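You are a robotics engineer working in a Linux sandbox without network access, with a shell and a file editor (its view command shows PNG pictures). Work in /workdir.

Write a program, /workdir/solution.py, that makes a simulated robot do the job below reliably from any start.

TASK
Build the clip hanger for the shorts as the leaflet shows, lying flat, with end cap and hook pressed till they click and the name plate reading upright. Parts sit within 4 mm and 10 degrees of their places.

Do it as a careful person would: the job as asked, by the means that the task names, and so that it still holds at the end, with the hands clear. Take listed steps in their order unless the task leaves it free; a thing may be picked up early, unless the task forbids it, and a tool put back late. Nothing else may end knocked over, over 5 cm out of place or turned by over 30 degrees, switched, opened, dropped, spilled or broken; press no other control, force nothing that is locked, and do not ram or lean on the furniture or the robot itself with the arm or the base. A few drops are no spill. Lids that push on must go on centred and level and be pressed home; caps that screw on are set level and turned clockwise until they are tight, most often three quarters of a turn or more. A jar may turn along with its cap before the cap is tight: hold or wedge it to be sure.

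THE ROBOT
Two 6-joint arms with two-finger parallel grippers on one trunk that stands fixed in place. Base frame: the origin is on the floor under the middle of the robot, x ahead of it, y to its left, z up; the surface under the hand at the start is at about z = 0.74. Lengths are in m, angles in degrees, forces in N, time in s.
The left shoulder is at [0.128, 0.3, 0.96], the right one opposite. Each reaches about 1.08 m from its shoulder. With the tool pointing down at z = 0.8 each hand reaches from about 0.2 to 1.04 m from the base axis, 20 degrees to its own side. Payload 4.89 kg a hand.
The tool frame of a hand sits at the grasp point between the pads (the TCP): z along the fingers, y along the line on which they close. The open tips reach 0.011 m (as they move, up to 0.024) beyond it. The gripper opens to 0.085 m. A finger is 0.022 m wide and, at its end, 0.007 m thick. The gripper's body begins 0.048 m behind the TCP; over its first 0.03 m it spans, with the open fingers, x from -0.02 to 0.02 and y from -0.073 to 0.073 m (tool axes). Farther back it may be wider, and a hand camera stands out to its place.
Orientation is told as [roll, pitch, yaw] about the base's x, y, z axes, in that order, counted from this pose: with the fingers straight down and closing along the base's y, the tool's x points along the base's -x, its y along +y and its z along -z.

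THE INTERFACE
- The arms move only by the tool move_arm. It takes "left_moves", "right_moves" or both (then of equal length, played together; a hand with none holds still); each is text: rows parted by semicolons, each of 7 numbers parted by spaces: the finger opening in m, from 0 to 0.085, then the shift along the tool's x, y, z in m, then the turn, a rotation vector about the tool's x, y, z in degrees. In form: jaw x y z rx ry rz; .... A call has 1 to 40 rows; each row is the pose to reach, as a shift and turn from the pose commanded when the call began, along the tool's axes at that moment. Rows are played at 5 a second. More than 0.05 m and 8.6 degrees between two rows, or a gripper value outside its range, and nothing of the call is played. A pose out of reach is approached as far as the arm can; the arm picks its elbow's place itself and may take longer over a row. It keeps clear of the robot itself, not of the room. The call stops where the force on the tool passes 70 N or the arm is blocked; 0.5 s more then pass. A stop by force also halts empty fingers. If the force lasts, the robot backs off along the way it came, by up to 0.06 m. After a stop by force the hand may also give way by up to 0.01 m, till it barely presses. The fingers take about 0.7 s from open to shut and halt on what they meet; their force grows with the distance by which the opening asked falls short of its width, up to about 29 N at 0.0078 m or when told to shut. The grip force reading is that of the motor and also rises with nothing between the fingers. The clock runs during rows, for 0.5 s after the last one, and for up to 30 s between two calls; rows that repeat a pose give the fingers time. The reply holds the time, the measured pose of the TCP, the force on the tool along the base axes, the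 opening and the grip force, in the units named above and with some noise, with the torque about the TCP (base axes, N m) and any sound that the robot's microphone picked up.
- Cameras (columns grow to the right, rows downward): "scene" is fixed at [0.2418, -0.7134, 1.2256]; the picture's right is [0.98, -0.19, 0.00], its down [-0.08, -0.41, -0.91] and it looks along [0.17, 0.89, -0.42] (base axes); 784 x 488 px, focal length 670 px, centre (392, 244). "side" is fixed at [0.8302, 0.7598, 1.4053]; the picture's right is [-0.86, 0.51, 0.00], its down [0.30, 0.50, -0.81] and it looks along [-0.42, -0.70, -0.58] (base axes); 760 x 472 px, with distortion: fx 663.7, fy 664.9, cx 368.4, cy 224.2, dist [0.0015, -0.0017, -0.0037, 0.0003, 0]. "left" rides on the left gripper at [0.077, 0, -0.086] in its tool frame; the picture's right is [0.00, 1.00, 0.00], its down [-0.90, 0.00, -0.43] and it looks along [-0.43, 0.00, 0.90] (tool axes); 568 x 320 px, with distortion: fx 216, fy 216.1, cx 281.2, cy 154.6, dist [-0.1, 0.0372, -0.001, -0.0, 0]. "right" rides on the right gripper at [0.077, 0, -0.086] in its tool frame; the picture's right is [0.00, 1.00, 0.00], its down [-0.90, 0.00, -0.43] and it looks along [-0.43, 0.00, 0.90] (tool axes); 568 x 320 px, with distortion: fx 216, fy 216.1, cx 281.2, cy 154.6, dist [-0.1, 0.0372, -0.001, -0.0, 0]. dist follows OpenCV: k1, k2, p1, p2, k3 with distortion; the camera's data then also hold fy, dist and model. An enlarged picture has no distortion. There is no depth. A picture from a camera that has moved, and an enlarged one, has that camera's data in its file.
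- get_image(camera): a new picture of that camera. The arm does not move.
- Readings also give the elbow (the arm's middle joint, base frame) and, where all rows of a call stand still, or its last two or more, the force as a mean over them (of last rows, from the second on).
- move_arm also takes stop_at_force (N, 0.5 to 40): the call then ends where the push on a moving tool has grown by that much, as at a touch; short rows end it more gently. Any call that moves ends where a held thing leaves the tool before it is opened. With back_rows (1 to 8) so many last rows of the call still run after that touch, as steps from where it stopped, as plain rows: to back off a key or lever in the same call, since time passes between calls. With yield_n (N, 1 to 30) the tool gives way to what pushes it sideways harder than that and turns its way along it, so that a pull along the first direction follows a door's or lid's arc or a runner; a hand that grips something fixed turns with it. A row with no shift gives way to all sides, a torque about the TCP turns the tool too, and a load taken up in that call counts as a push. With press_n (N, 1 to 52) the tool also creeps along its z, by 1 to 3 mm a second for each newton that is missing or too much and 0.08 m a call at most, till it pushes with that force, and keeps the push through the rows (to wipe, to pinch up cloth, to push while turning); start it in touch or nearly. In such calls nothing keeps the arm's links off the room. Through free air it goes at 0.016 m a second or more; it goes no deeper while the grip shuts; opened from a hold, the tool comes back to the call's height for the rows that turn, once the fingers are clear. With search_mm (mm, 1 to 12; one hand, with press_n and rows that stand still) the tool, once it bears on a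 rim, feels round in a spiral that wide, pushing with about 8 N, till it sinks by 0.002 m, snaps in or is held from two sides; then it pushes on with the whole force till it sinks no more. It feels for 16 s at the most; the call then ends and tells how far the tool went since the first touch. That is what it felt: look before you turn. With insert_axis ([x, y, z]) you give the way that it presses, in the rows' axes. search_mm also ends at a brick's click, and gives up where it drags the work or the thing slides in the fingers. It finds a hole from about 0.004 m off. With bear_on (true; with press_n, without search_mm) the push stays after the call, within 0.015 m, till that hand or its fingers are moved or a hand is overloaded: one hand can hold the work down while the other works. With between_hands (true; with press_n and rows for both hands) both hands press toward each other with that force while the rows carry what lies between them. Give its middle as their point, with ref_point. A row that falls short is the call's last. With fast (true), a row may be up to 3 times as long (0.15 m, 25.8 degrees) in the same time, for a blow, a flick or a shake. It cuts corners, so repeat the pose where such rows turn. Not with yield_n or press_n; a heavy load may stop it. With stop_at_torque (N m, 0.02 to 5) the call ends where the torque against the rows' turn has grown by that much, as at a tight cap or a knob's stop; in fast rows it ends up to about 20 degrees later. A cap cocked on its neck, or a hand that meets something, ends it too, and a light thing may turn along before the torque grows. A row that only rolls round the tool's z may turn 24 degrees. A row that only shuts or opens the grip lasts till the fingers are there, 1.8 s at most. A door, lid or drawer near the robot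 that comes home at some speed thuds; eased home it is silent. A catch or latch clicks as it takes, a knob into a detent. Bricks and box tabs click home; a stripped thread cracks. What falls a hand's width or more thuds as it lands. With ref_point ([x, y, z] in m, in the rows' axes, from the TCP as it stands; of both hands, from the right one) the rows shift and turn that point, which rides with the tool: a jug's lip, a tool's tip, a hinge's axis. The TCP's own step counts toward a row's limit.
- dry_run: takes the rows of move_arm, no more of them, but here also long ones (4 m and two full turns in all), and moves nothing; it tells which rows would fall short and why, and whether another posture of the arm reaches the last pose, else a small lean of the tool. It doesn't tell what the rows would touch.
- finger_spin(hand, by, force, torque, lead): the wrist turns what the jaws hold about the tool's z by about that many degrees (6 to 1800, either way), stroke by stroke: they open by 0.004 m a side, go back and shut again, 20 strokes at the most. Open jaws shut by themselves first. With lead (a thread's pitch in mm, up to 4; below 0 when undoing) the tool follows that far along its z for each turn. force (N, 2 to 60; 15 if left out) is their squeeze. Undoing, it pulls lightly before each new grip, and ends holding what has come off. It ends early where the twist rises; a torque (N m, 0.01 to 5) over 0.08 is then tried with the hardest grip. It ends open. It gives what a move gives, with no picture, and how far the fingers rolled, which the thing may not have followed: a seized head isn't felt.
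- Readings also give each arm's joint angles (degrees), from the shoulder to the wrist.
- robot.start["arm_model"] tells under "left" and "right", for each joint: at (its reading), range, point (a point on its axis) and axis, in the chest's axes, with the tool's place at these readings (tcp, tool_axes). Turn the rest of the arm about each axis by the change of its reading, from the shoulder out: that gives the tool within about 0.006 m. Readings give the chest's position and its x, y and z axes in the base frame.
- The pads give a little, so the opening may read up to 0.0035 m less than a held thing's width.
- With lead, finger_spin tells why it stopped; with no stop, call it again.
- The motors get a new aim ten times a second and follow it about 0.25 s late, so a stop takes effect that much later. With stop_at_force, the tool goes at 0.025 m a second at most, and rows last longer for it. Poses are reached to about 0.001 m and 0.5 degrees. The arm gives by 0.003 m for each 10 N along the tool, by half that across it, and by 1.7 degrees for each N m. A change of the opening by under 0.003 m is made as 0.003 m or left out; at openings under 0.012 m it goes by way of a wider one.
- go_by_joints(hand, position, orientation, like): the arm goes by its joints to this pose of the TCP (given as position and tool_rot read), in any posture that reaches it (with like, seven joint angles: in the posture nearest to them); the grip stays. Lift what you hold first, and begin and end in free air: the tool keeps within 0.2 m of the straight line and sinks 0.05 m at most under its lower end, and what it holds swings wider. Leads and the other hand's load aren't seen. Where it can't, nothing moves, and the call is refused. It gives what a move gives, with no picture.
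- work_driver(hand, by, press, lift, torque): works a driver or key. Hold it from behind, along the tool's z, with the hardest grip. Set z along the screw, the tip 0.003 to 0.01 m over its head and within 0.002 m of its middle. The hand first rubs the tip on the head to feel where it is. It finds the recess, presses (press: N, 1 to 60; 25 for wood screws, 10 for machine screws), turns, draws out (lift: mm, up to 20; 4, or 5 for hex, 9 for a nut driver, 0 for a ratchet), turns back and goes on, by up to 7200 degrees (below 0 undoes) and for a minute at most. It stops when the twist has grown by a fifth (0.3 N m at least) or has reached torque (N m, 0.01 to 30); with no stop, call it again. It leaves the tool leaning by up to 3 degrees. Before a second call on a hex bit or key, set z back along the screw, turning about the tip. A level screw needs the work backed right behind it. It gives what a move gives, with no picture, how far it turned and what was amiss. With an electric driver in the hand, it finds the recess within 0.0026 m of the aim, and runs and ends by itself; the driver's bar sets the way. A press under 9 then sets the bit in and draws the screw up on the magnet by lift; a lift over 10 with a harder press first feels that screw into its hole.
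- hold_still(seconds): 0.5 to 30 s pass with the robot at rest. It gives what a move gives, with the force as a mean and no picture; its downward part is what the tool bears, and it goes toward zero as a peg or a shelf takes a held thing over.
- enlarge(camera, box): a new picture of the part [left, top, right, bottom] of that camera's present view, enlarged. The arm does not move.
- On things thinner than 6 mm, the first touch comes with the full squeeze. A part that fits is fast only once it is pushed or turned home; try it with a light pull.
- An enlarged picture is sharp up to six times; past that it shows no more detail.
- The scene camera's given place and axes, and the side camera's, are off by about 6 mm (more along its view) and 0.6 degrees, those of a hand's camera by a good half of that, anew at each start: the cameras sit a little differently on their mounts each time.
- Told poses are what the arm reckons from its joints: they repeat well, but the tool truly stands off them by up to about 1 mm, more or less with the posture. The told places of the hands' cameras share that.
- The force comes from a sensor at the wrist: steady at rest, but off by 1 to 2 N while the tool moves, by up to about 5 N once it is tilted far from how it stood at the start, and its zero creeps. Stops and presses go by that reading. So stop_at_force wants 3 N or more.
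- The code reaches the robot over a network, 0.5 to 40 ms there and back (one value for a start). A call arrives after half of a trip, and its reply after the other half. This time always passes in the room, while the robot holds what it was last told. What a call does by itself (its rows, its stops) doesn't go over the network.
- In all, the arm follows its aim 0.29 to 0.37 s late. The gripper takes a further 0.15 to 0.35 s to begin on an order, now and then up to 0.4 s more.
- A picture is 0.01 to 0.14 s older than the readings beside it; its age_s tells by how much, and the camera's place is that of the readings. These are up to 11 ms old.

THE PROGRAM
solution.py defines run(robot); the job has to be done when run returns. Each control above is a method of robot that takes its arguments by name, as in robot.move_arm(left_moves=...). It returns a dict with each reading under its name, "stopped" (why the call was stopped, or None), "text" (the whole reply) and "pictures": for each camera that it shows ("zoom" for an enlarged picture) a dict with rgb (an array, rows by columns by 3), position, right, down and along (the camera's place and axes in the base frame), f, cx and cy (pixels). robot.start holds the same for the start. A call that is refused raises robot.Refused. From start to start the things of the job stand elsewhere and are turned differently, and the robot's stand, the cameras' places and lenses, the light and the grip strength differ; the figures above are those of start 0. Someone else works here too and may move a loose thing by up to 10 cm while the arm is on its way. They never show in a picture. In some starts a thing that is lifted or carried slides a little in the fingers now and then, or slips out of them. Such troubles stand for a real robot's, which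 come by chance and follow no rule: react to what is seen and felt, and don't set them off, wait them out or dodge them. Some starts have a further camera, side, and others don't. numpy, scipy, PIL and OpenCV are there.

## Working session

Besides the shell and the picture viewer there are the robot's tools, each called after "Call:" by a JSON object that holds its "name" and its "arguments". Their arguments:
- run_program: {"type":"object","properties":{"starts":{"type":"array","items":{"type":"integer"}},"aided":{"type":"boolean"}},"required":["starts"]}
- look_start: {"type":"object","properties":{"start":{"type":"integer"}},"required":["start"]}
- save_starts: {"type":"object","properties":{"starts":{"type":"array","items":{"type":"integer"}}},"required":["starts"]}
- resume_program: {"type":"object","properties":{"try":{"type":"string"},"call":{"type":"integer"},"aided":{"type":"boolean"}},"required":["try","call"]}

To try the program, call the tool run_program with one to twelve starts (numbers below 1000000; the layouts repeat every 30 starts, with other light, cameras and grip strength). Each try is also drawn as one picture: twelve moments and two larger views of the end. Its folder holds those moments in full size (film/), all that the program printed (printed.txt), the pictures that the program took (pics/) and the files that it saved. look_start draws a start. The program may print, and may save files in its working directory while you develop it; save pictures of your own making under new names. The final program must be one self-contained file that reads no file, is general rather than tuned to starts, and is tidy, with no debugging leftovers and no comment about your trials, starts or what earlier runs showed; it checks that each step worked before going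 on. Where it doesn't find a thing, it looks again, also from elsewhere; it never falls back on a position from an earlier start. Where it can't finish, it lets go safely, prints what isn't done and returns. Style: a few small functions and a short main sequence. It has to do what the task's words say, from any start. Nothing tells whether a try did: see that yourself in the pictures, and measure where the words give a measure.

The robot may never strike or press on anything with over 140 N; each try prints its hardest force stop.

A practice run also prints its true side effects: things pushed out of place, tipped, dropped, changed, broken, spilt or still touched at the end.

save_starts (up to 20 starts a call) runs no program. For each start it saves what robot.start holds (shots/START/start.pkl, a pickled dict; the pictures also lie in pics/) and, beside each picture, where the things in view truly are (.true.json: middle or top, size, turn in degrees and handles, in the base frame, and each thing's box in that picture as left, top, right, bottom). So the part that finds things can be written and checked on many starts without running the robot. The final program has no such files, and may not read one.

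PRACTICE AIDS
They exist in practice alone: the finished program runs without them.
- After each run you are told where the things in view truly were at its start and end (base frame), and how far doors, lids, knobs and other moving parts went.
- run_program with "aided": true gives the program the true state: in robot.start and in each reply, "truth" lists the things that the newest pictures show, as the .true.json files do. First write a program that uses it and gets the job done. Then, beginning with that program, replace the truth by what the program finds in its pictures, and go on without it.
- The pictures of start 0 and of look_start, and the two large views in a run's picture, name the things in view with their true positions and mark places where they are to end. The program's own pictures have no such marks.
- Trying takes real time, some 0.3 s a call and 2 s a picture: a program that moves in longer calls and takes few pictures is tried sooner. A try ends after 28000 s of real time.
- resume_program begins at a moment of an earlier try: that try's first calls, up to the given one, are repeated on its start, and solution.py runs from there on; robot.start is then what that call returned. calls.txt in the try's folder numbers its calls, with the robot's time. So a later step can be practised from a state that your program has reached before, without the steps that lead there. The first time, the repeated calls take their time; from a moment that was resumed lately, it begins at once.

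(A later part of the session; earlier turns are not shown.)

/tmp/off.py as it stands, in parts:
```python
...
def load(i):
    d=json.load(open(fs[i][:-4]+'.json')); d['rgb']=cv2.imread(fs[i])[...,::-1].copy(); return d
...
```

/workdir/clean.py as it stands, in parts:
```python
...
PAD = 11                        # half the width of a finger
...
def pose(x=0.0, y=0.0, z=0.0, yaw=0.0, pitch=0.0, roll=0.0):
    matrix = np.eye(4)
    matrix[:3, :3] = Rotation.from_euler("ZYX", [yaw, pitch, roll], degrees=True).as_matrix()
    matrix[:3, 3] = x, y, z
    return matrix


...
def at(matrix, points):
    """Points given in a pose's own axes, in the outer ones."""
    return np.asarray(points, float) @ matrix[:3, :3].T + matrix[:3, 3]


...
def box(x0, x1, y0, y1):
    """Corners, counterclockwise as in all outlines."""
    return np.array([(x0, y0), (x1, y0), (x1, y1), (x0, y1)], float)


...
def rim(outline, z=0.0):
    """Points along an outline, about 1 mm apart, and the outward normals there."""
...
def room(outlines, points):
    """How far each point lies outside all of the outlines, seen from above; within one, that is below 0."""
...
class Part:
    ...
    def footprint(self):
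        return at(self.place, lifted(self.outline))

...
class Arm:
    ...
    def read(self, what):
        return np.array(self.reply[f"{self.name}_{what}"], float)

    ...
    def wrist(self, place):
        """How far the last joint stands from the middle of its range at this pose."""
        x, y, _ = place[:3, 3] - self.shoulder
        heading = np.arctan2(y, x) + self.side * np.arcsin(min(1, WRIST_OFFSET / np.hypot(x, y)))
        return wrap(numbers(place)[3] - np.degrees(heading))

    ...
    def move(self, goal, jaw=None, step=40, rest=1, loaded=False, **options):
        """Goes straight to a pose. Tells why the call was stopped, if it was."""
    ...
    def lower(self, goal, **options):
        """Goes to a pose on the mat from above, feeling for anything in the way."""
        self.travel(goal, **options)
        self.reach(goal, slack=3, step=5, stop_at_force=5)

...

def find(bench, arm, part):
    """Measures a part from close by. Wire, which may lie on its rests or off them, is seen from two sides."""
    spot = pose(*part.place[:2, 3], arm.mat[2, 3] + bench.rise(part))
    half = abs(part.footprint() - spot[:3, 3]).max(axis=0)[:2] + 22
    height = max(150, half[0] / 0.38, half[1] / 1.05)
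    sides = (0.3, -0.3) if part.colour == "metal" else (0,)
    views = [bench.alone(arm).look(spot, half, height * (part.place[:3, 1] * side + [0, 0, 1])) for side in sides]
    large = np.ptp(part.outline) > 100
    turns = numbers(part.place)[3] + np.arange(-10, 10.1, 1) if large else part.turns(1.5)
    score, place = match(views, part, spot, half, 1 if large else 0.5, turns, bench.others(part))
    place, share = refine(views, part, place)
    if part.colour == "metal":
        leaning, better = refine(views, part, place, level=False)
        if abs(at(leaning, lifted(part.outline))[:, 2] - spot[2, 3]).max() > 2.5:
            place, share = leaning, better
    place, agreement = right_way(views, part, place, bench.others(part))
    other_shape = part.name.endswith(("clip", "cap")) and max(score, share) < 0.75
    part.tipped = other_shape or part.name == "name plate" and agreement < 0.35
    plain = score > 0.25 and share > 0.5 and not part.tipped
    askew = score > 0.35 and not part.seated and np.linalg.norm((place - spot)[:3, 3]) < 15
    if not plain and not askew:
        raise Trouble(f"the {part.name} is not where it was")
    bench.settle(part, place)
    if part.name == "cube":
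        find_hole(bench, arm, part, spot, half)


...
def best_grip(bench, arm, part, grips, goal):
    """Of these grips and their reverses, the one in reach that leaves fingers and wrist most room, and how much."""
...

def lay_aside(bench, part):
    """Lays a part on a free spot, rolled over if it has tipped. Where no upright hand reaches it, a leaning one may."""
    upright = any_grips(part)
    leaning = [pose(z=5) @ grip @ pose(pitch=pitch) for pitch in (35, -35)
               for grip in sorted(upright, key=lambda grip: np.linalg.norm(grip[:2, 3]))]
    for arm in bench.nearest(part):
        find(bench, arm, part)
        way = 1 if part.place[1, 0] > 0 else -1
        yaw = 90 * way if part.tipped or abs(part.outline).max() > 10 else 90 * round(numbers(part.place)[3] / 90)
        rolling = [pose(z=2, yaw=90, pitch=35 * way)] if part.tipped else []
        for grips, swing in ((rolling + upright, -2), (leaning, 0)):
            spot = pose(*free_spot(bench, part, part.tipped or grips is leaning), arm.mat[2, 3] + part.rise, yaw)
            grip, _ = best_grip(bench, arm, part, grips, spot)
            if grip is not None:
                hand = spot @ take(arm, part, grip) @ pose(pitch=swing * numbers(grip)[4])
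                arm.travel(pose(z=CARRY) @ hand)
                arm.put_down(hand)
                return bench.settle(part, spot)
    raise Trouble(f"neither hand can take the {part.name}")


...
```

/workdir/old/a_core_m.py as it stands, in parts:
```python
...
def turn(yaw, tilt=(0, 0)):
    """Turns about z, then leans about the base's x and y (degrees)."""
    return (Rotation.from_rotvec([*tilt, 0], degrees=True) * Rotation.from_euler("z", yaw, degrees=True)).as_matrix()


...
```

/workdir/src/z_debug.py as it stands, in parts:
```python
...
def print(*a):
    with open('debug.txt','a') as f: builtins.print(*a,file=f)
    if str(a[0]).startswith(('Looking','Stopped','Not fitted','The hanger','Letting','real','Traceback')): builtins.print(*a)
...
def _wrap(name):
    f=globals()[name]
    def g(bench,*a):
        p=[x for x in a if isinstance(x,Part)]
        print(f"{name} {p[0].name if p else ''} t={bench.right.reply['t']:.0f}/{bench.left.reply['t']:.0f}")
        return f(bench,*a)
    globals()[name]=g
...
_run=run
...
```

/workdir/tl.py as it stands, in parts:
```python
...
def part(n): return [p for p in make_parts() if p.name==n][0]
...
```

```bash
cd /workdir; cat src/c_parts.py; cat src/b_view.py
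```

```text
# ---------------------------------------------------------------- parts

@dataclass(eq=False)
class Part:
    """A part of the hanger. Its origin lies at half its height, on the axis of its hole or pin."""
    name: str
    colour: str
    outline: np.ndarray
    top: float                  # height over the origin at which the outline is seen
    rise: float                 # height of the origin over the mat before it is built in
    seat: np.ndarray            # pose in the frame's axes when the hanger is built
    zone: np.ndarray = None     # what has to be free to fit it, in the frame's axes
    grip: np.ndarray = None     # pose of the fingertips in the part's axes
    width: float = 16           # opening of the fingers then
    period: float = 360         # turn after which it is the same
    marks: tuple = ()           # what tells its ends apart: where it is light (#), or where it is at all (o)
    place: np.ndarray = None    # pose at which it was last seen
    tipped: bool = False        # whether it then lay on a wrong side
    seated: bool = False

    def footprint(self):
        return at(self.place, lifted(self.outline))

    def overlap(self, outlines):
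        """How deep it reaches into any of these outlines, seen from above."""
        return -room(outlines, at(self.place, rim(self.outline)[0])).min()

    def span(self, grip):
        """The opening of the fingers that grip it at this pose in its axes: across it, or end to end."""
        return self.width if abs(grip[1, 1]) > 0.5 else np.ptp(self.outline[:, 0])

    def turns(self, step):
        """The turns to try when looking for it, so fine that its ends move by `step` each time."""
        period = 180 if self.marks else self.period
        count = 4 * int(np.radians(period) * abs(self.outline).max() / step / 4 + 1)
        return np.linspace(0, period, count, endpoint=False)


def make_parts():
    """The parts in the leaflet's order."""
    frame = mirrored((8, -30), (-16.5, -135), (-50, -135), (-50, -153), (-10, -153), (-3, -151), (1, -146), (50, -30))
    hook = wire(1.9, (-55.3, 0), (5.5, 0), (16.6, -13.7), (27.7, -20.2), (40.6, -20.2), (50.1, -12.1),
                (53.3, 0), (50.1, 12.1), (40.6, 20.2), (27.3, 20.2))
    rod = mirrored((-170.3, -4), (-166.5, -5), (-152.5, -5), (-152.5, -2.1), (164.5, -2.1), (168, -1.3))
    cap = mirrored((-9.5, -7.8), (4.5, -7.8), (9.5, -3.8))
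    text = ("      ###  #   #  ###  ####  ##### ###      ",
            "     ## ## #   # ## ## #  ##   #  ## ##     ",
            "     ##    #   # #   # #  ##   #  ##        ",
            "      #### ##### #   # ####    #   ####     ",
            "     #   # #   # ## ## #  #    #  #   #     ",
            "      ###  #   #  ###  #  ##   #   ###      ")
    label = (" " * 44,) * 4 + text + (" " * 44,) * 5
    return [Part("frame", "wood", frame, 7.7, 8, pose()),
            Part("sleeve", "black", box(-111, 111, -8, 8), 7.7, 8, pose(-40, yaw=90),
                 box(-70, -10, -135, 135), pose(z=-5), period=180),
            *[Part(f"{side} clip", "grey", box(-29, 29, -10.8, 10.8), 8, 8, pose(-50, y),
                   box(-85, -20, y - 32, y + 32), pose(-17, 0, -5), 22, marks=(" ####",))
              for side, y in (("right", -123), ("left", 123))],
            Part("rod", "metal", rod, 1.1, 13, pose(-40, -3.5, yaw=90),
                 box(-68, -12, -520, 170), pose(-47, 0, -5.5), 6, marks=("o" + " " * 17, "o" * 18, "o" + " " * 17)),
            Part("end cap", "black", cap, 0, 6.8, pose(-40, 162.5, yaw=90),
                 box(-68, -12, -205, 205), pose(4, 0, -4.8), 15.5, marks=("ooooo ", *["oooooo"] * 3, "ooooo ")),
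            Part("cube", "red", box(-8, 8, -8, 8), 7.7, 8, pose(59.5),
                 box(50, 80, -30, 30), pose(4.5, 0, -5), period=180),
            Part("hook", "metal", hook, 0.9, 10, pose(90),
                 box(-30, 190, -40, 40), pose(-7.8, 0, -4.5, pitch=4), 5),
            Part("name plate", "blue", box(-22, 22, -7.5, 7.5), 5.7, 6, pose(21, z=9, yaw=-90),
                 box(10, 32, -25, 25), pose(), 15, marks=label)]


def stencil(outline, yaw, step):
    """Weights that average over an outline, and weights that average over a border round it."""
    half = int((np.linalg.norm(outline, axis=1).max() + 8) / step)
    corners = at(pose(yaw=yaw), lifted(outline))[:, 1::-1] / step + half
    fine = cv2.fillPoly(np.zeros((6 * half + 3,) * 2, np.uint8), [np.round(3 * corners + 1).astype(np.int32)], 255)
    inside = cv2.resize(fine, (2 * half + 1,) * 2, interpolation=cv2.INTER_AREA).astype(np.float32)
    gap = cv2.distanceTransform((inside < 64).astype(np.uint8), cv2.DIST_L2, 3) * step
    border = ((gap > 2.5) & (gap < 7)).astype(np.float32)
    return inside / inside.sum(), border / border.sum()


def apart(others, points, gap):
    """Which points lie clear of these parts, leaving aside the frame, since things lie on it."""
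    return room([other.footprint() for other in others if other.colour != "wood"], points) > gap


def match(views, part, middle, half, step, turns, others):
    """Score and pose of a part's best match in a level field round a pose, leaving out the other parts."""
    field = raster(middle @ pose(z=part.top), *half, step)
    colours = mosaic(views, field)
    free = apart(others, field, step)
    fit = likeness(colours, part.colour) * free
    clutter = fit if part.colour in ("red", "blue") else np.maximum(fit, likeness(colours, "grey") * free)
    clean = 1 - clutter - np.isnan(colours[..., 0])
    found = []
    for yaw in turns:
        scores = sum(cv2.filter2D(image, -1, weights, borderType=cv2.BORDER_CONSTANT)
                     for image, weights in zip((fit, 1.5 * clean), stencil(part.outline, yaw, step))) - 1.5
        found.append((scores.max(), yaw, np.unravel_index(scores.argmax(), scores.shape)))
    score, yaw, cell = max(found)
    return score, right_way(views, part, middle @ pose(*at(inverse(middle), field[cell])[:2], yaw=yaw), others)[0]


def right_way(views, part, place, others):
    """The pose or its reverse, whichever the part's marks agree with, and how well they do."""
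    if not part.marks:
        return place, 1
    half = part.outline.max(axis=0)
    field = raster(place @ pose(z=part.top), *half + 1, 0.25)
    colours = mosaic(views, field)
    by_shape = "o" in part.marks[0]
    image = likeness(colours, part.colour) * apart(others, field, 2) if by_shape else np.nan_to_num(colours)[..., 1]
    marks = np.float32([[sign != " " for sign in row] for row in part.marks[::-1]]).T
    marks = cv2.GaussianBlur(cv2.resize(marks, np.int32(8 * half[::-1]), interpolation=cv2.INTER_NEAREST), (0, 0), 1.5)
    ahead, reverse = (cv2.matchTemplate(image, way, cv2.TM_CCOEFF_NORMED).max() for way in (marks, marks[::-1, ::-1]))
    return (place, ahead) if ahead > reverse else (place @ pose(yaw=180), reverse)


def hole_axis(view, place):
    """Which axis of the cube its hole runs along: the face at that end is the most uneven."""
    faces = place @ pose(8, pitch=90), place @ pose(0, 8, yaw=90, pitch=90), place @ pose(z=8)
    light = [np.log(view.sample(raster(face, 3, 4.5, 0.25)).sum(axis=-1) + 1) for face in faces]
    return np.argmax([abs(np.diff(gaussian_filter(face, 3), 2)).mean() for face in light])


def edges(view, part, place, reach):
    """Points of a part's outline, where the picture shows its edge beside them, and which way is out."""
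    points, normals = rim(part.outline, part.top)
    world, out = at(place, points), normals @ place[:3, :3].T
    sight = (view.eye - world) / (view.eye - world)[:, 2:]
    offsets = np.arange(-reach - 1.5, reach + 1.6, 0.1)
    colours = view.sample(world[:, None] + out[:, None] * offsets[:, None])
    seen = ~np.isnan(colours).any(axis=(1, 2)) & ((sight * out).sum(axis=1) * part.top < 0.5)
    colours = gaussian_filter1d(np.nan_to_num(colours), 1, axis=0)
    blur = max(2.5, 7 * (view.eye[2] - place[2, 3]) / view.focal)
    change = np.linalg.norm(gaussian_filter1d(colours, blur, axis=1, order=1) @ CONTRAST, axis=-1)
    inside = likeness(gaussian_filter1d(colours, blur, axis=1), part.colour)
    score = change[:, 15:-15] * inside[:, 5:-25] * (1.3 - inside[:, 25:-5])
    found = offsets[15:-15][score.argmax(axis=1)]
    found[score.max(axis=1) < 0.2] = np.nan
    return points[seen], (world + out * found[:, None])[seen], out[seen]


def refine(views, part, place, level=True):
    """Fits a part's outline to the edges in the views. Gives the pose and the share of the outline that fits."""
    height, pitch, roll = (0.001,) * 3 if level else (10, 5, np.ptp(part.outline[:, 1]) / 15)
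    spread = np.array([20, 20, height, 20, pitch, roll])        # how freely each number of the pose may change
    for reach in (3, 2, 1.5, 1):
        seen = [(view.eye, *edges(view, part, place, reach)) for view in views]

        def misfit(change, scale):
            offs = []
            for eye, points, found, out in seen:
                world = at(place @ pose(*change * spread), points)
                level_with = eye + (world - eye) * (found[:, 2:] - eye[2]) / (world[:, 2:] - eye[2])
                offs.append(np.nan_to_num(((found - level_with) * out).sum(axis=1), nan=reach))
            return np.append(scale * np.arctan(np.concatenate(offs) / scale), 3 * change)

        change = least_squares(misfit, np.zeros(6), args=(reach / 3,)).x
        offs = misfit(change, 10)[:-6]
        place = place @ pose(*change * spread)
    return place, np.sum(abs(offs) < 0.6) / max(len(offs), 20)


# ---------------------------------------------------------------- pictures

class View:
    """A picture with its colours evened out, and its camera as corrected by `mount`."""

    def __init__(self, picture, mount=np.eye(4), gain=1):
        self.focal, self.centre = picture["f"], np.array([picture["cx"], picture["cy"]])
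        self.told = pose(*1000 * np.array(picture["position"]))
        axes = np.transpose([picture[axis] for axis in ("right", "down", "along")])
        self.told[:3, :3] = Rotation.from_matrix(axes).as_matrix()
        self.correct(mount)
        self.even_out(np.float32(picture["rgb"]), gain)

    def even_out(self, rgb, gain):
        """Scales the colours by the mat's, or by `gain` if it is out of sight, and tints the table where it glares."""
        r, g, b = np.moveaxis(rgb, -1, 0)
        green = (g > 1.15 * r + 3) & (g > b)
        self.gain = MAT_RGB / np.median(rgb[green], axis=0) if green.mean() > 0.03 else gain
        self.rgb = np.float32(rgb * self.gain)
        patch = np.ones([int(30 * self.focal / (self.eye[2] - TABLE)) | 1] * 2)      # wider than a shiny clip
        glare = cv2.morphologyEx(np.uint8((r > 235) & (b > 170)), cv2.MORPH_OPEN, patch) > 0
        self.rgb[glare] = np.maximum(self.rgb, self.rgb[..., 2:] * TABLE_TINT)[glare]

    def correct(self, mount):
        self.camera = self.told @ mount
        self.eye = self.camera[:3, 3]
        return self

    def pixels(self, points):
        rays = (points - self.eye) @ self.camera[:3, :3]
        return self.centre + self.focal * rays[..., :2] / rays[..., 2:]

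    def ground(self, pixels, z):
        rays = lifted((pixels - self.centre) / self.focal, 1) @ self.camera[:3, :3].T
        return self.eye + rays * (z - self.eye[2]) / rays[..., 2:]

    def sample(self, points):
        """Colours at a 2-d field of points; NaN outside the picture."""
        pixels = self.pixels(points).astype(np.float32)
        return cv2.remap(self.rgb, pixels, None, cv2.INTER_LINEAR, borderValue=[np.nan] * 3)


def mosaic(views, points):
    """Colours at the points, each from the view that looks most straight down on it."""
    colours = np.array([view.sample(points) for view in views])
    slant = np.array([np.linalg.norm(points - view.eye, axis=-1) for view in views]) + 1e4 * np.isnan(colours[..., 0])
    return np.take_along_axis(colours, slant.argmin(axis=0)[None, ..., None], 0)[0]


def likeness(colours, colour):
    """How well each pixel matches a kind of surface, 0 to 1."""
    r, g, b = np.moveaxis(np.log(colours + 8), -1, 0)

    def over(value, limit, soft):
        return np.nan_to_num(np.clip((value - limit) / soft + 0.5, 0, 1))

    grey = over(r - g, -0.13, 0.12) * over(b - r, -0.14, 0.08) * over(r - b, -0.25, 0.1)
    washed_out = over(g - b, 0.3, 0.08) * over(r - g, -0.1, 0.1)        # wood so bright that its red is cut off
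    return {"mat": over(g - r, 0.13, 0.12) * over(g - b, 0.02, 0.06),
            "wood": np.maximum(over(r - b, 0.42, 0.2), washed_out) * over(g - r, -0.6, 0.1),
            "red": over(r - g, 0.45, 0.3) * over(b - g, -0.2, 0.1),
            "blue": over(b - g, 0.13, 0.1) * over(b - r, 0.25, 0.1),
            "grey": grey,
            "black": grey * over(-g, -4.65, 0.3),
            "metal": grey * over(g, 4.4, 0.3)}[colour].astype(np.float32)


def grid_lines(view, mat):
    """Pixels on the mat's printed lines: those across its x, and those across its y."""
    middle = view.ground(np.array(view.rgb.shape[1::-1]) / 2, mat[2, 3])
    step = 0.25
    points = raster(pose(*middle, numbers(mat)[3]), 100, 100, step)
    colours = np.nan_to_num(view.sample(points))
    bare = cv2.erode(likeness(cv2.blur(colours, (9, 9)), "mat"), np.ones((21, 21))) > 0.5
    light = np.log(colours.sum(axis=-1) + 10)
    for axis, (image, mask, field) in enumerate([(light, bare, points), (light.T, bare.T, points.swapaxes(0, 1))]):
        strips = gaussian_filter1d(gaussian_filter1d(image, 8, axis=1)[:, ::16], 2, axis=0)
        flanks = np.maximum(np.roll(strips, 7, axis=0), np.roll(strips, -7, axis=0))
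        before, here, after = strips[:-2], strips[1:-1], strips[2:]
        peak = (here > before) & (here >= after) & (mask[:, ::16] & (strips > flanks + 0.02))[1:-1]
        shift = (before - after)[peak] / (before - 2 * here + after)[peak] / 2
        yield view.pixels(field[1:-1, ::16][peak] + np.outer(shift * step, mat[:3, axis]))


def fit_mount(views, mat):
    """The camera's error on its mount and the mat's pose that put all views' lines on one grid, and how nearly."""
    lines = [list(grid_lines(view, mat)) for view in views]

    def across(guess):
        mount, plane = pose(*guess[:6]), mat @ pose(0, 0, *guess[6:8])
        return [np.concatenate([view.correct(mount).ground(seen[axis], plane[2, 3]) - plane[:3, 3]
                                for view, seen in zip(views, lines)]) @ plane[:3, axis] for axis in (0, 1)]

    def phases(guess):
        return np.array([np.exp(2j * np.pi * values / GRID).mean() for values in across(guess)])

    def misfit(guess, scale):
        off = np.concatenate([wrap(values - start, GRID) for values, start in zip(across(guess), guess[8:])])
        return np.append(scale * np.arctan(off / scale), guess[:8] / [5, 5, 5, 0.5, 0.5, 0.5, 5, 5])

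    shifts = [np.array([a, b, 0, 0, 0, 0, 0, 0]) for a in range(-12, 13, 2) for b in range(-12, 13, 2)]
    guess = max(shifts, key=lambda shift: abs(phases(shift)).sum() - shift @ shift / 1000)
    guess = np.append(guess, np.angle(phases(guess)) / (2 * np.pi) * GRID)
    for scale in (3, 1, 0.4):
        guess = least_squares(misfit, guess, args=(scale,)).x
    return pose(*guess[:6]), mat @ pose(0, 0, *guess[6:8]), np.median(abs(misfit(guess, 10)))
```

```bash
cd /workdir; ls runs | tail -15; d=runs/059_start1051; ls $d; cat $d/printed.txt; sed -n '200,300p' $d/calls.txt | cut -c1-200; cat src/z_debug.py src/t_place.py
```

```text
058_start472
058_start474
058_start475
059_start1051
059_start1053
059_start1054
059_start1057
059_start1060
059_start1064
059_start1065
059_start1068
059_start1070
059_start1073
059_start1076
059_start1078
calls.txt
film
film.png
pics
printed.txt
solution.py
Looking again: the left hand lost its load
Looking again: the left hand missed its grip
Looking again: the left hand missed its grip
Looking again: the left hand missed its grip
Looking again: the left hand missed its grip
Looking again: the left hand missed its grip
Looking again: the left hand missed its grip
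Looking again: the left hand missed its grip
Looking again: the left hand missed its grip
Not fitted: end cap, cube, hook, name plate
200 346.9 s enlarge
201 356.0 s move_arm
202 356.0 s enlarge
203 356.6 s dry_run
204 360.3 s move_arm
205 364.4 s move_arm
206 364.4 s enlarge
207 367.0 s move_arm
208 367.0 s enlarge
209 367.3 s dry_run
210 368.6 s move_arm
211 368.6 s enlarge
212 369.0 s dry_run
213 370.9 s move_arm
214 373.0 s move_arm
215 375.0 s move_arm
216 376.7 s move_arm
217 377.8 s move_arm
218 377.8 s dry_run
219 380.9 s move_arm
220 383.6 s move_arm
221 383.6 s enlarge
222 385.9 s move_arm
223 385.9 s enlarge
224 389.6 s move_arm
225 389.6 s enlarge
226 389.6 s dry_run
227 393.1 s move_arm
228 396.0 s move_arm
229 396.0 s enlarge
230 398.3 s move_arm
231 398.3 s enlarge
232 402.0 s move_arm
233 402.0 s enlarge
234 410.5 s move_arm
235 410.5 s enlarge
236 411.1 s dry_run
237 414.8 s move_arm
238 418.9 s move_arm
239 418.9 s enlarge
240 421.5 s move_arm
241 421.5 s enlarge
242 421.8 s dry_run
243 423.1 s move_arm
244 423.1 s enlarge
245 423.5 s dry_run
246 423.6 s dry_run
247 423.6 s dry_run
248 425.2 s move_arm
249 427.2 s move_arm
250 429.1 s move_arm
251 430.8 s move_arm
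252 431.9 s move_arm
253 431.9 s dry_run
254 435.0 s move_arm
255 437.8 s move_arm
256 437.9 s enlarge
257 440.1 s move_arm
258 440.2 s enlarge
259 443.9 s move_arm
260 443.9 s enlarge
261 443.9 s dry_run
262 447.4 s move_arm
263 450.1 s move_arm
264 450.1 s enlarge
265 452.4 s move_arm
266 452.4 s enlarge
267 456.1 s move_arm
268 456.1 s enlarge
269 464.5 s move_arm
270 464.6 s enlarge
271 465.2 s dry_run
272 468.9 s move_arm
273 472.9 s move_arm
274 472.9 s enlarge
275 475.5 s move_arm
276 475.6 s enlarge
277 475.9 s dry_run
278 477.2 s move_arm
279 477.2 s enlarge
280 477.5 s dry_run
281 479.4 s move_arm
282 481.4 s move_arm
283 483.5 s move_arm
284 485.1 s move_arm
285 486.2 s move_arm
286 486.2 s dry_run
287 489.3 s move_arm
288 492.2 s move_arm
289 492.2 s enlarge
290 494.5 s move_arm
291 494.5 s enlarge
292 498.2 s move_arm
293 498.2 s enlarge
294 498.3 s dry_run
295 501.7 s move_arm
296 504.2 s move_arm
297 504.2 s enlarge
298 506.5 s move_arm
299 506.5 s enlarge
300 510.2 s move_arm

# ================= debugging aids (not part of the final program)
import pickle, time, traceback
np.set_printoptions(suppress=True, precision=1, linewidth=200)
NAME={'frame':'wooden hanger frame','sleeve':'non-slip sleeve','rod':'hanger rod','right clip':'waistband clip','left clip':'waistband clip','hook':'swivel hook','end cap':'rod end cap','cube':'size cube','name plate':'name plate'}
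LOG={'finds':[],'truth':{}}
VERBOSE=True
import builtins
def print(*a):
    with open('debug.txt','a') as f: builtins.print(*a,file=f)
    if str(a[0]).startswith(('Looking','Stopped','Not fitted','The hanger','Letting','real','Traceback')): builtins.print(*a)
def _note(r):
    if isinstance(r,dict) and r.get('truth'):
        LOG['last']=r['truth']
def _true(part,truth):
    c=[t for t in truth if t['name']==NAME[part.name]]
    if not c: return None
    return min(c,key=lambda t:np.linalg.norm(np.array(t['centre'][:2])*1000-part.place[:2,3]))
def _tstr(t): return 'unseen' if t is None else f"{np.array(t['centre'])*1000} yaw {t['yaw']} tilt {t['tilt']} z {np.array(t['foot_top_z'])*1000}"
_move=Arm.move
def move(self,goal,**k):
    r=_move(self,goal,**k); _note(self.reply); LOG['n']=LOG.get('n',0)+1
    e=numbers(inverse(goal)@self.measured())
    if not k.get('loaded') and 'press_n' not in k and (np.linalg.norm(self.read('force'))>5 or (k.get('rest',1) and np.linalg.norm(e[:3])>2.5 and not r)):
        print(f"   AUDIT t{self.reply['t']:.0f} {self.name} {numbers(goal)} err {e} F {self.read('force')} T {np.array2string(self.read('torque'),precision=2)} {k} {traceback.extract_stack()[-3].name}/{traceback.extract_stack()[-2].name} | {self.reply['text'][:120]!r}")
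    if r or k.get('loaded') or 'heard' in self.reply or 'press_n' in k or (VERBOSE and ('stop_at_force' in k or k.get('jaw')==0)):
        print(f"      t{self.reply['t']:.0f} {self.name} {numbers(goal)} err {np.array2string(e,precision=2)} F {self.read('force')} T {np.array2string(self.read('torque'),precision=2)} w {self.opening():.1f} {self.reply.get('heard','')} {str(r)[:70] if r else ''}")
    return r
Arm.move=move
_pic=Arm.picture
def picture(self,points):
    rb=self.robot
    class R:
        def enlarge(_,**k):
            r=rb.enlarge(**k); _note(r); LOG.setdefault('pics',[]).append((r['pictures']['zoom'],self.mount)); return r
    self.robot=R()
    try: return _pic(self,points)
    finally: self.robot=rb
Arm.picture=picture
_match,_refine=match,refine
def match(*a):
    r=_match(*a); LOG['score']=r[0]
    if a[4]==2: print(f'   survey {a[1].name} {r[0]:.2f} {numbers(r[1])[[0,1,3]]}')
    return r
_rw=right_way
def right_way(*a):
    r=_rw(*a); LOG["agree"]=r[1]; return r
def refine(*a,**k):
    r=_refine(*a,**k); LOG.setdefault('ref',[]).append(r); return r
_find=find
def find(bench,arm,part):
    LOG['ref']=[]; n=len(LOG.get('pics',[])); before=part.place
    try: _find(bench,arm,part)
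    finally:
        t=_true(part,LOG.get('last',[]))
        print(f"  find {part.name} ({arm.name}) pic {n} sc {LOG.get("score",0):.2f} ag {LOG.get("agree",0):.2f}{" TIPPED" if part.tipped else ""}",*[f'{numbers(p)} {s:.2f}' for p,s in LOG['ref']],'| true',_tstr(t), '| seat err', numbers(inverse(bench.frame.place@part.seat)@part.place)[[0,1,3]] if part.seated and part is not bench.frame else '')
        LOG['finds'].append((part.name,arm.name,n,len(LOG.get('pics',[])),before,part.place,arm.mat,t,part.seated,[(o.name,o.place) for o in bench.others(part)]))
_sf=shortfall
def shortfall(bench):
    r=_sf(bench); t=[t for t in LOG.get('last',[]) if t['name']=='hanger rod']
    tr=-(inverse(bench.frame.place@bench.named('rod').seat)@np.append(1000*np.array(t[0]['centre']),1))[0] if t else None
    print(f"  shortfall pic {len(LOG['pics'])-1} {r} true {tr}"); LOG.setdefault('short',[]).append((len(LOG['pics'])-1,bench.frame.place,r,tr)); return r
_cal=Arm.calibrate
def calibrate(self,mat):
    _cal(self,mat); print(self.name,'mount',np.round(numbers(self.mount),2).tolist(),'mat',np.round(numbers(self.mat),2).tolist())
Arm.calibrate=calibrate
def _wrap(name):
    f=globals()[name]
    def g(bench,*a):
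        p=[x for x in a if isinstance(x,Part)]
        print(f"{name} {p[0].name if p else ''} t={bench.right.reply['t']:.0f}/{bench.left.reply['t']:.0f}")
        return f(bench,*a)
    globals()[name]=g
for n in ('set_in','thread','press_cap','press_hook','lay_aside','survey'): _wrap(n)
_run=run
def run(robot):
    t0=time.time()
    try: _run(robot)
    except Exception: print(traceback.format_exc()[-600:]); builtins.print(traceback.format_exc()[-400:])
    print('real',round(time.time()-t0),'moves',LOG.get('n'),'pics',len(LOG.get('pics',[])))
    pickle.dump(LOG,open('log.pkl','wb'))

# ---- practice harness: first puts loose parts beside a shoulder or off the mat
_build=build
def build(bench):
    rng=np.random.default_rng(int(bench.left.robot.start['pictures']['scene']['rgb'].sum()))
    survey(bench,0)
    mat=bench.right.mat
    slots={-1:['near','off'],1:['near','off']}
    for k in slots: rng.shuffle(slots[k])
    for name,side in (('name plate',-1),('right clip',-1),('left clip',1),('end cap',1)):
        part=bench.named(name); arm=bench.right if side<0 else bench.left
        kind=slots[side].pop()
        if kind=='near' and mat[0,3]>490: kind='off'
        if name=='end cap' and kind=='off' and rng.random()<0.6: continue
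        try:
            find(bench,arm,part)
            for _ in range(60):
                if kind=='near':
                    spot=pose(rng.uniform(max(240,mat[0,3]-190),310),side*rng.uniform(280,440),arm.mat[2,3]+part.rise,rng.uniform(0,360))
                    if abs(spot[1,3]-mat[1,3])>330: spot[2,3]-=6*(abs(spot[1,3]-mat[1,3])>340)
                    grips=[pose(z=8-part.rise,yaw=a,pitch=p) for a in (0,90) for p in (35,-35)]
                else:
                    spot=pose(max(400,mat[0,3]-150)+rng.uniform(0,150),mat[1,3]+side*rng.uniform(345,400),arm.mat[2,3]+part.rise-6,rng.uniform(0,360))
                    grips=[pose(z=3-part.rise)]
                if room(bench.obstacles(part),spot[:3,3])<55: continue
                grips=[g@pose(yaw=f) for g in grips for f in (0,180)]
                grips=[g for g in grips if max(abs(arm.wrist(spot@g)),abs(arm.wrist(part.place@g)))<165 and room(bench.obstacles(part),finger_points(part,g)).min()>2 and arm.can(spot@g) and arm.can(part.place@g)]
                if grips:
                    hand=spot@take(arm,part,grips[0]); arm.travel(pose(z=CARRY)@hand); arm.put_down(hand); bench.settle(part,spot)
                    builtins.print('placed',name,kind,np.round(numbers(spot)[:4])); print('PLACED',name,kind,numbers(spot))
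                    break
        except bench.troubles as e:
            builtins.print('harness',name,e); bench.clear()
    bench.clear()
    for part in bench.loose(): part.place=None
    _build(bench)
```

```bash
cd /workdir; ls runs/059_start1051/pics | head -100 | tr '\n' ' '; cat /tmp/mz.py; cat src/t_drop.py; cat mk.sh
```

```text
000_left.json 000_left.png 000_right.json 000_right.png 000_scene.json 000_scene.png 000_side.json 000_side.png 004_zoom.json 004_zoom.png 009_zoom.json 009_zoom.png 011_zoom.json 011_zoom.png 014_zoom.json 014_zoom.png 016_zoom.json 016_zoom.png 019_zoom.json 019_zoom.png 021_zoom.json 021_zoom.png 026_zoom.json 026_zoom.png 028_zoom.json 028_zoom.png 031_zoom.json 031_zoom.png 033_zoom.json 033_zoom.png 036_zoom.json 036_zoom.png 038_zoom.json 038_zoom.png 043_zoom.json 043_zoom.png 046_zoom.json 046_zoom.png 048_zoom.json 048_zoom.png 053_zoom.json 053_zoom.png 055_zoom.json 055_zoom.png 058_zoom.json 058_zoom.png 061_zoom.json 061_zoom.png 063_zoom.json 063_zoom.png 065_zoom.json 065_zoom.png 082_zoom.json 082_zoom.png 084_zoom.json 084_zoom.png 086_zoom.json 086_zoom.png 090_zoom.json 090_zoom.png 103_zoom.json 103_zoom.png 119_zoom.json 119_zoom.png 124_zoom.json 124_zoom.png 126_zoom.json 126_zoom.png 141_zoom.json 141_zoom.png 146_zoom.json 146_zoom.png 148_zoom.json 148_zoom.png 161_zoom.json 161_zoom.png 163_zoom.json 163_zoom.png 165_zoom.json 165_zoom.png 168_zoom.json 168_zoom.png 170_zoom.json 170_zoom.png 172_zoom.json 172_zoom.png 203_zoom.json 203_zoom.png 208_zoom.json 208_zoom.png 211_zoom.json 211_zoom.png 222_zoom.json 222_zoom.png 224_zoom.json 224_zoom.png 226_zoom.json 226_zoom.png 230_zoom.json 230_zoom.png import sys,glob,cv2,numpy as np
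ims=[]
run=sys.argv[2]
fs=sorted(glob.glob(f'runs/{run}/pics/*zoom*.png'))
for i in sys.argv[3].split(','):
    im=cv2.imread(fs[int(i)]); s=min(568/im.shape[1],330/im.shape[0]); im=cv2.resize(im,None,fx=s,fy=s)
    im=np.pad(im,((0,330-im.shape[0]),(0,568-im.shape[1]),(0,0))); cv2.putText(im,f'{i} {fs[int(i)].split("/")[-1]}',(5,20),0,0.6,(0,0,255),2); ims.append(im)
while len(ims)%3: ims.append(ims[0]*0)
cv2.imwrite(sys.argv[1],np.vstack([np.hstack(ims[i:i+3]) for i in range(0,len(ims),3)]))

# ---- practice harness: lets go of parts on the way
P={'rod':0.5,'hook':0.3,'end cap':0.2,'name plate':0.5,'cube':0.3,'right clip':0.8,'left clip':0.8,'sleeve':0.3}
SKIP=[]
SEED=5
DROP={}
_fetch=fetch
def fetch(bench,arm,part):
    r=_fetch(bench,arm,part)
    if part.name in DROP: arm.drop=DROP.pop(part.name); arm.dropname=part.name
    return r
_travel=Arm.travel
def travel(self,goal,**k):
    f=getattr(self,'drop',None)
    if f is not None and self.held:
        self.drop=None; self.rise()
        path=self.path(self.above(goal),5)
        self.reach(path[min(len(path)-1,int(f*len(path)))],rest=0)
        held=self.held; self.held=0
        print(f'DROP {self.dropname} at {f:.2f} {numbers(self.pose)}'); builtins.print('drop',self.dropname)
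        self.move(self.pose,jaw=held+8,rest=3); self.held=held; self.jaw=0
    return _travel(self,goal,**k)
Arm.travel=travel
_run2=run
def run(robot):
    T={t['name']:t for t in robot.start['truth']}
    c=np.round(np.array(T['name plate']['centre'][:2])*1000) if 'name plate' in T else np.array([1,1])
    rng=np.random.default_rng([SEED,*np.abs(c).astype(int)])
    if not any(np.abs(c-s).max()<3 for s in SKIP):
        for n,p in P.items():
            if rng.random()<p: DROP[n]=rng.uniform(0.55,1)
    _run2(robot)
#!/bin/bash
cd /workdir; cat src/a_geom.py src/b_view.py src/c_parts.py src/d_arm.py src/e_job.py > clean.py
if [ "$1" = clean ]; then cp clean.py solution.py; else cat clean.py src/z_debug.py > solution.py; fi
python3 -c "import solution"; wc -l clean.py
```

View /workdir/runs/059_start1051/film.png

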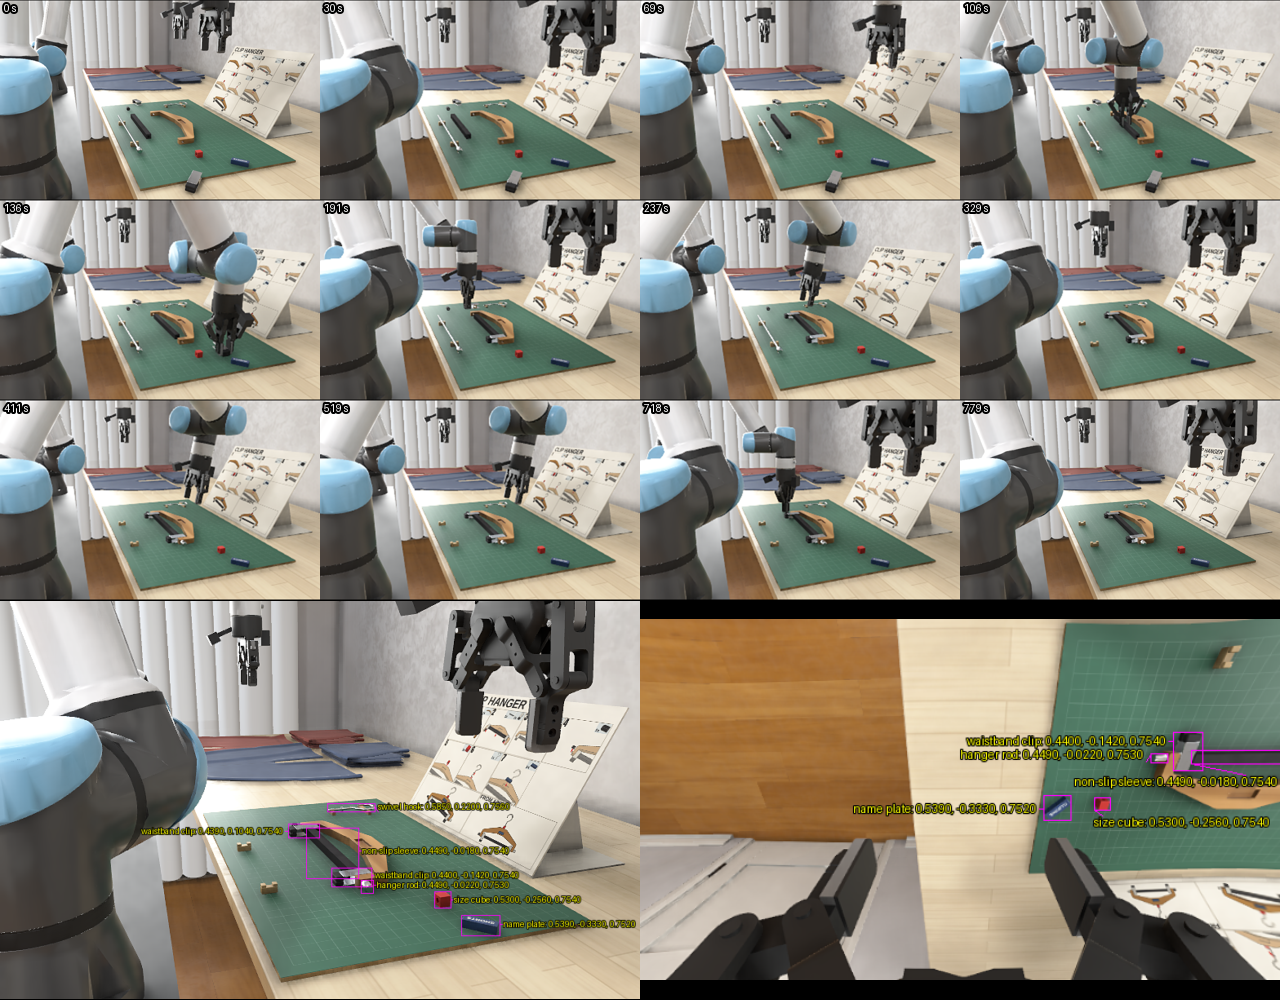

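```bash
cd /workdir; ls runs/059_start1051/pics/*zoom.png | awk '{print NR-1, $0}' | sed -n '42,75p'; python3 /tmp/mz.py /tmp/m.png 059_start1051 42,43,52,53,62,63
```

```text
41 runs/059_start1051/pics/211_zoom.png
42 runs/059_start1051/pics/222_zoom.png
43 runs/059_start1051/pics/224_zoom.png
44 runs/059_start1051/pics/226_zoom.png
45 runs/059_start1051/pics/230_zoom.png
46 runs/059_start1051/pics/232_zoom.png
47 runs/059_start1051/pics/235_zoom.png
48 runs/059_start1051/pics/237_zoom.png
49 runs/059_start1051/pics/241_zoom.png
50 runs/059_start1051/pics/244_zoom.png
51 runs/059_start1051/pics/247_zoom.png
52 runs/059_start1051/pics/257_zoom.png
53 runs/059_start1051/pics/259_zoom.png
54 runs/059_start1051/pics/262_zoom.png
55 runs/059_start1051/pics/266_zoom.png
56 runs/059_start1051/pics/268_zoom.png
57 runs/059_start1051/pics/270_zoom.png
58 runs/059_start1051/pics/273_zoom.png
59 runs/059_start1051/pics/277_zoom.png
60 runs/059_start1051/pics/279_zoom.png
61 runs/059_start1051/pics/282_zoom.png
62 runs/059_start1051/pics/295_zoom.png
63 runs/059_start1051/pics/297_zoom.png
64 runs/059_start1051/pics/299_zoom.png
65 runs/059_start1051/pics/303_zoom.png
66 runs/059_start1051/pics/305_zoom.png
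67 runs/059_start1051/pics/307_zoom.png
68 runs/059_start1051/pics/310_zoom.png
69 runs/059_start1051/pics/314_zoom.png
70 runs/059_start1051/pics/316_zoom.png
71 runs/059_start1051/pics/319_zoom.png
72 runs/059_start1051/pics/330_zoom.png
73 runs/059_start1051/pics/332_zoom.png
74 runs/059_start1051/pics/334_zoom.png
```

View /tmp/m.png

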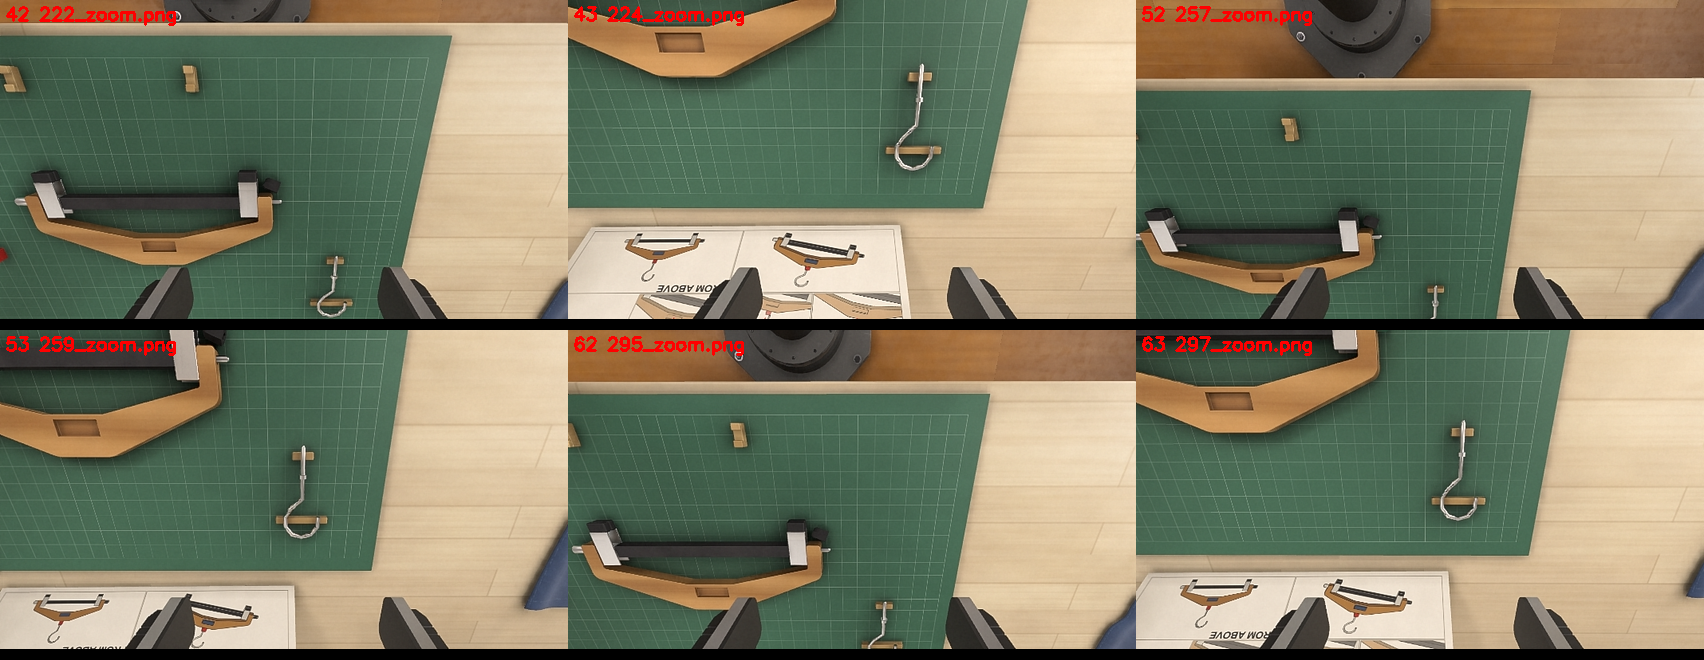

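```bash
cd /workdir; python3 /tmp/mz.py /tmp/m.png 059_start1051 50,51,60,61,70,71; ./mk.sh
```

```text
1032 clean.py
```

View /tmp/m.png

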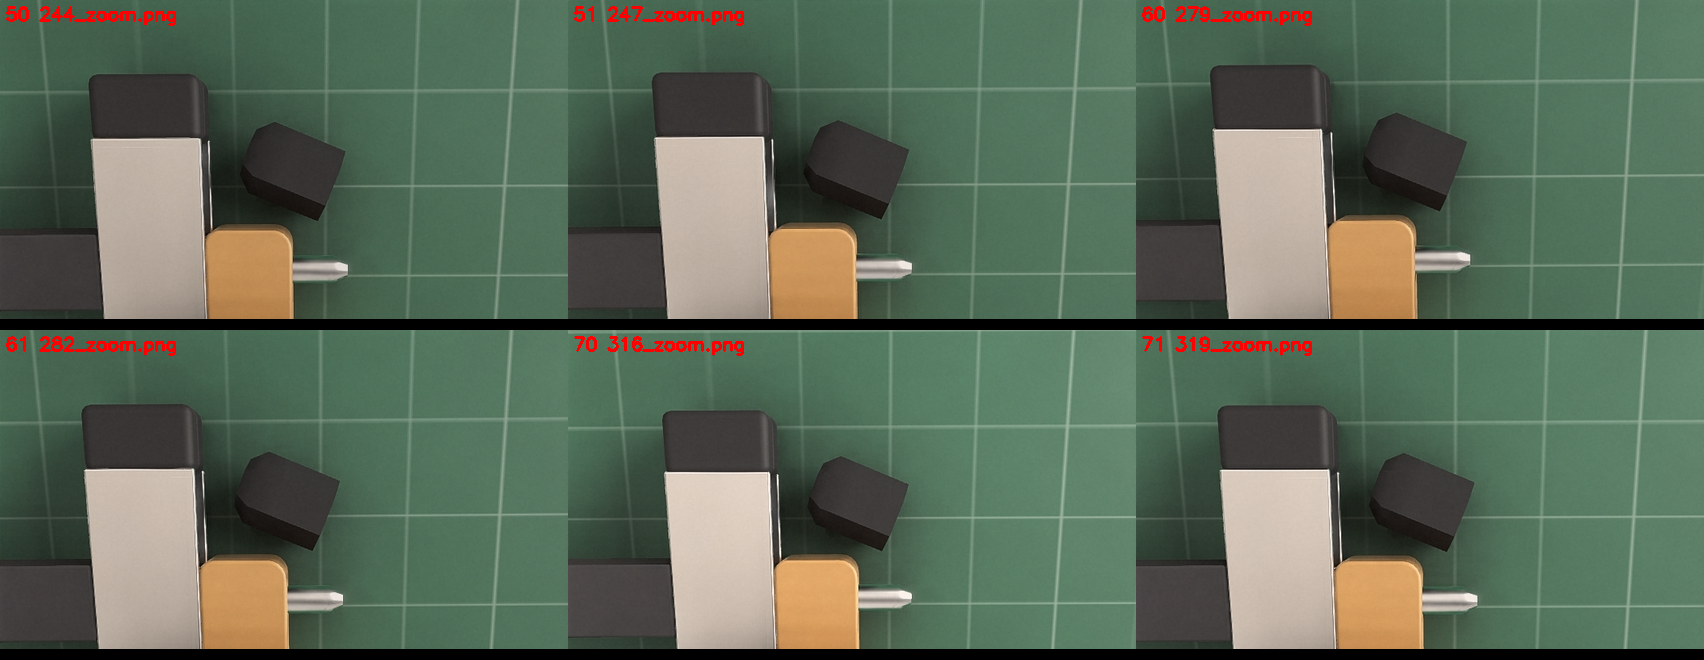

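```bash
cd /workdir; python3 - <<'E'
s=open('src/e_job.py').read()
s=s.replace('''def lay_aside(bench, part):
''','''def drag_clear(bench, arm, part):
    """Draws a part out of a corner that has no room for the fingers, with their shut tips on its top."""
    obstacles, turns = bench.obstacles(part), [pose(yaw=yaw) for yaw in range(0, 360, 15)]
    shifts = np.multiply.outer(np.arange(0, 31, 3), [turn[:3, 0] for turn in turns])
    gaps = room(obstacles, at(part.place, rim(part.outline)[0]) + shifts[:, :, None]).min(axis=2)
    passable = np.minimum.accumulate(gaps) >= np.minimum(gaps[0], 0) - 1
    shift = shifts[passable][gaps[passable].argmax()]
    over = pose(*part.place[:3, 3] + shift / 7 + [0, 0, 20])
    hands = [over @ turn for turn in turns if abs(arm.wrist(over @ turn)) < 150]
    tips = np.array([at(hand, rim(box(-PAD, PAD, -7, 7))[0]) for hand in hands])
    arm.lower(hands[room(obstacles, tips).min(axis=1).argmax()], jaw=0, rest=3)
    arm.move(pose(z=-20) @ arm.pose, step=2, stop_at_force=4)
    arm.move(pose(z=-1.5) @ arm.pose, loaded=True)
    arm.move(pose(*shift) @ arm.pose, step=3, stop_at_force=10)
    find(bench, arm, part)


def lay_aside(bench, part):
''')
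s=s.replace('''        find(bench, arm, part)
        way = 1 if part.place[1, 0] > 0 else -1
''','''        find(bench, arm, part)
        missed = any(room([part.footprint()], hand[:3, 3]) < 5 for hand in arm.missed)
        if missed and part.colour != "metal" and best_grip(bench, arm, part, upright, part.place)[1] < 0:
            drag_clear(bench, arm, part)
        way = 1 if part.place[1, 0] > 0 else -1
''')
open('src/e_job.py','w').write(s)
E
cat > src/t_resume.py <<'E'

# ---- practice harness: goes on after the rod was threaded
_wrap('drag_clear')
def run(robot):
    st=robot.start
    builtins.print(sorted(st.keys()), list(st.get('pictures',{})))
    for n in ('left','right'):
        r=robot.get_image(camera=n); st.setdefault('pictures',{})[n]=r['pictures'][n]
    st.setdefault('chest position',[0,0,0.96])
    st.setdefault('arm_model',{'left':{'point':[[0.128,0.3,0]]},'right':{'point':[[0.128,-0.3,0]]}})
    global build
    _b=build
    def build2(bench):
        for p in bench.parts[1:5]: p.seated=True
        bench.threaded=True; bench.first=np.eye(4)
        _b(bench)
    build=build2
    try: _run(robot)
    except Exception: builtins.print(traceback.format_exc()[-900:])
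E
./mk.sh; cat clean.py src/z_debug.py src/t_resume.py > solution.py; python3 -c "import solution"; python3 - <<'E'
import pickle,glob
f=sorted(glob.glob('/workdir/shots/*/start.pkl'))[0]
d=pickle.load(open(f,'rb')); print(d['arm_model']['left']['point'][0], d['chest position'])
E
```

```text
1052 clean.py
[0.06, 0.42, 0.0] [-0.0, 0.0001, 0.9599]
```

Call:
{"name": "resume_program", "arguments": {"try": "059_start1051", "call": 219, "aided": true}}

```text
start 1051: the program ran to its end; ended at 755 s after 222 calls; force stops 0; side effects: none; picture: runs/060_start1051/film.png
truly, at the start (base frame, m): waistband clip middle [0.433, 0.311, 0.754], turned -167.0 degrees; waistband clip middle [0.389, -0.377, 0.752], turned -42.0 degrees; non-slip sleeve middle [0.367, 0.01, 0.754], turned 176.0 degrees; hanger rod middle [0.312, -0.039, 0.759], turned -180.0 degrees; size cube middle [0.46, -0.26, 0.754], turned -90.0 degrees; name plate middle [0.539, -0.333, 0.752], turned 133.0 degrees; rod end cap middle [0.372, 0.23, 0.753], turned 90.0 degrees; swivel hook middle [0.584, 0.22, 0.756], turned -90.0 degrees; wooden hanger frame middle [0.49, -0.02, 0.754], turned -90.0 degrees; green project board middle [0.482, -0.02, 0.75], turned -90.0 degrees; clip hanger leaflet middle [0.815, 0.003, 0.873], turned -89.0 degrees
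truly, at the end (base frame, m): waistband clip middle [0.438, 0.099, 0.754], turned -90.0 degrees; waistband clip middle [0.437, -0.145, 0.754], turned -90.0 degrees; non-slip sleeve middle [0.447, -0.023, 0.754], turned -7.0 degrees; hanger rod middle [0.448, -0.026, 0.753], turned -180.0 degrees; size cube middle [0.547, -0.023, 0.754], turned -90.0 degrees; name plate middle [0.51, -0.023, 0.763], turned -90.0 degrees; rod end cap middle [0.449, 0.14, 0.753], turned -180.0 degrees; swivel hook middle [0.58, -0.024, 0.754], turned -90.0 degrees
['arm_model', 'chest axes', 'chest position', "left joints allow a turn about the tool's z of", 'left_elbow', 'left_finger_force', 'left_force', 'left_joint angles', 'left_position', 'left_tool_rot', 'left_torque', 'left_width', 'pictures', 'right_elbow', 'right_finger_force', 'right_force', 'right_joint angles', 'right_position', 'right_tool_rot', 'right_torque', 'right_width', 'stopped', 't', 'text', 'truth'] []
Looking again: the left hand missed its grip
The hanger is built.
```

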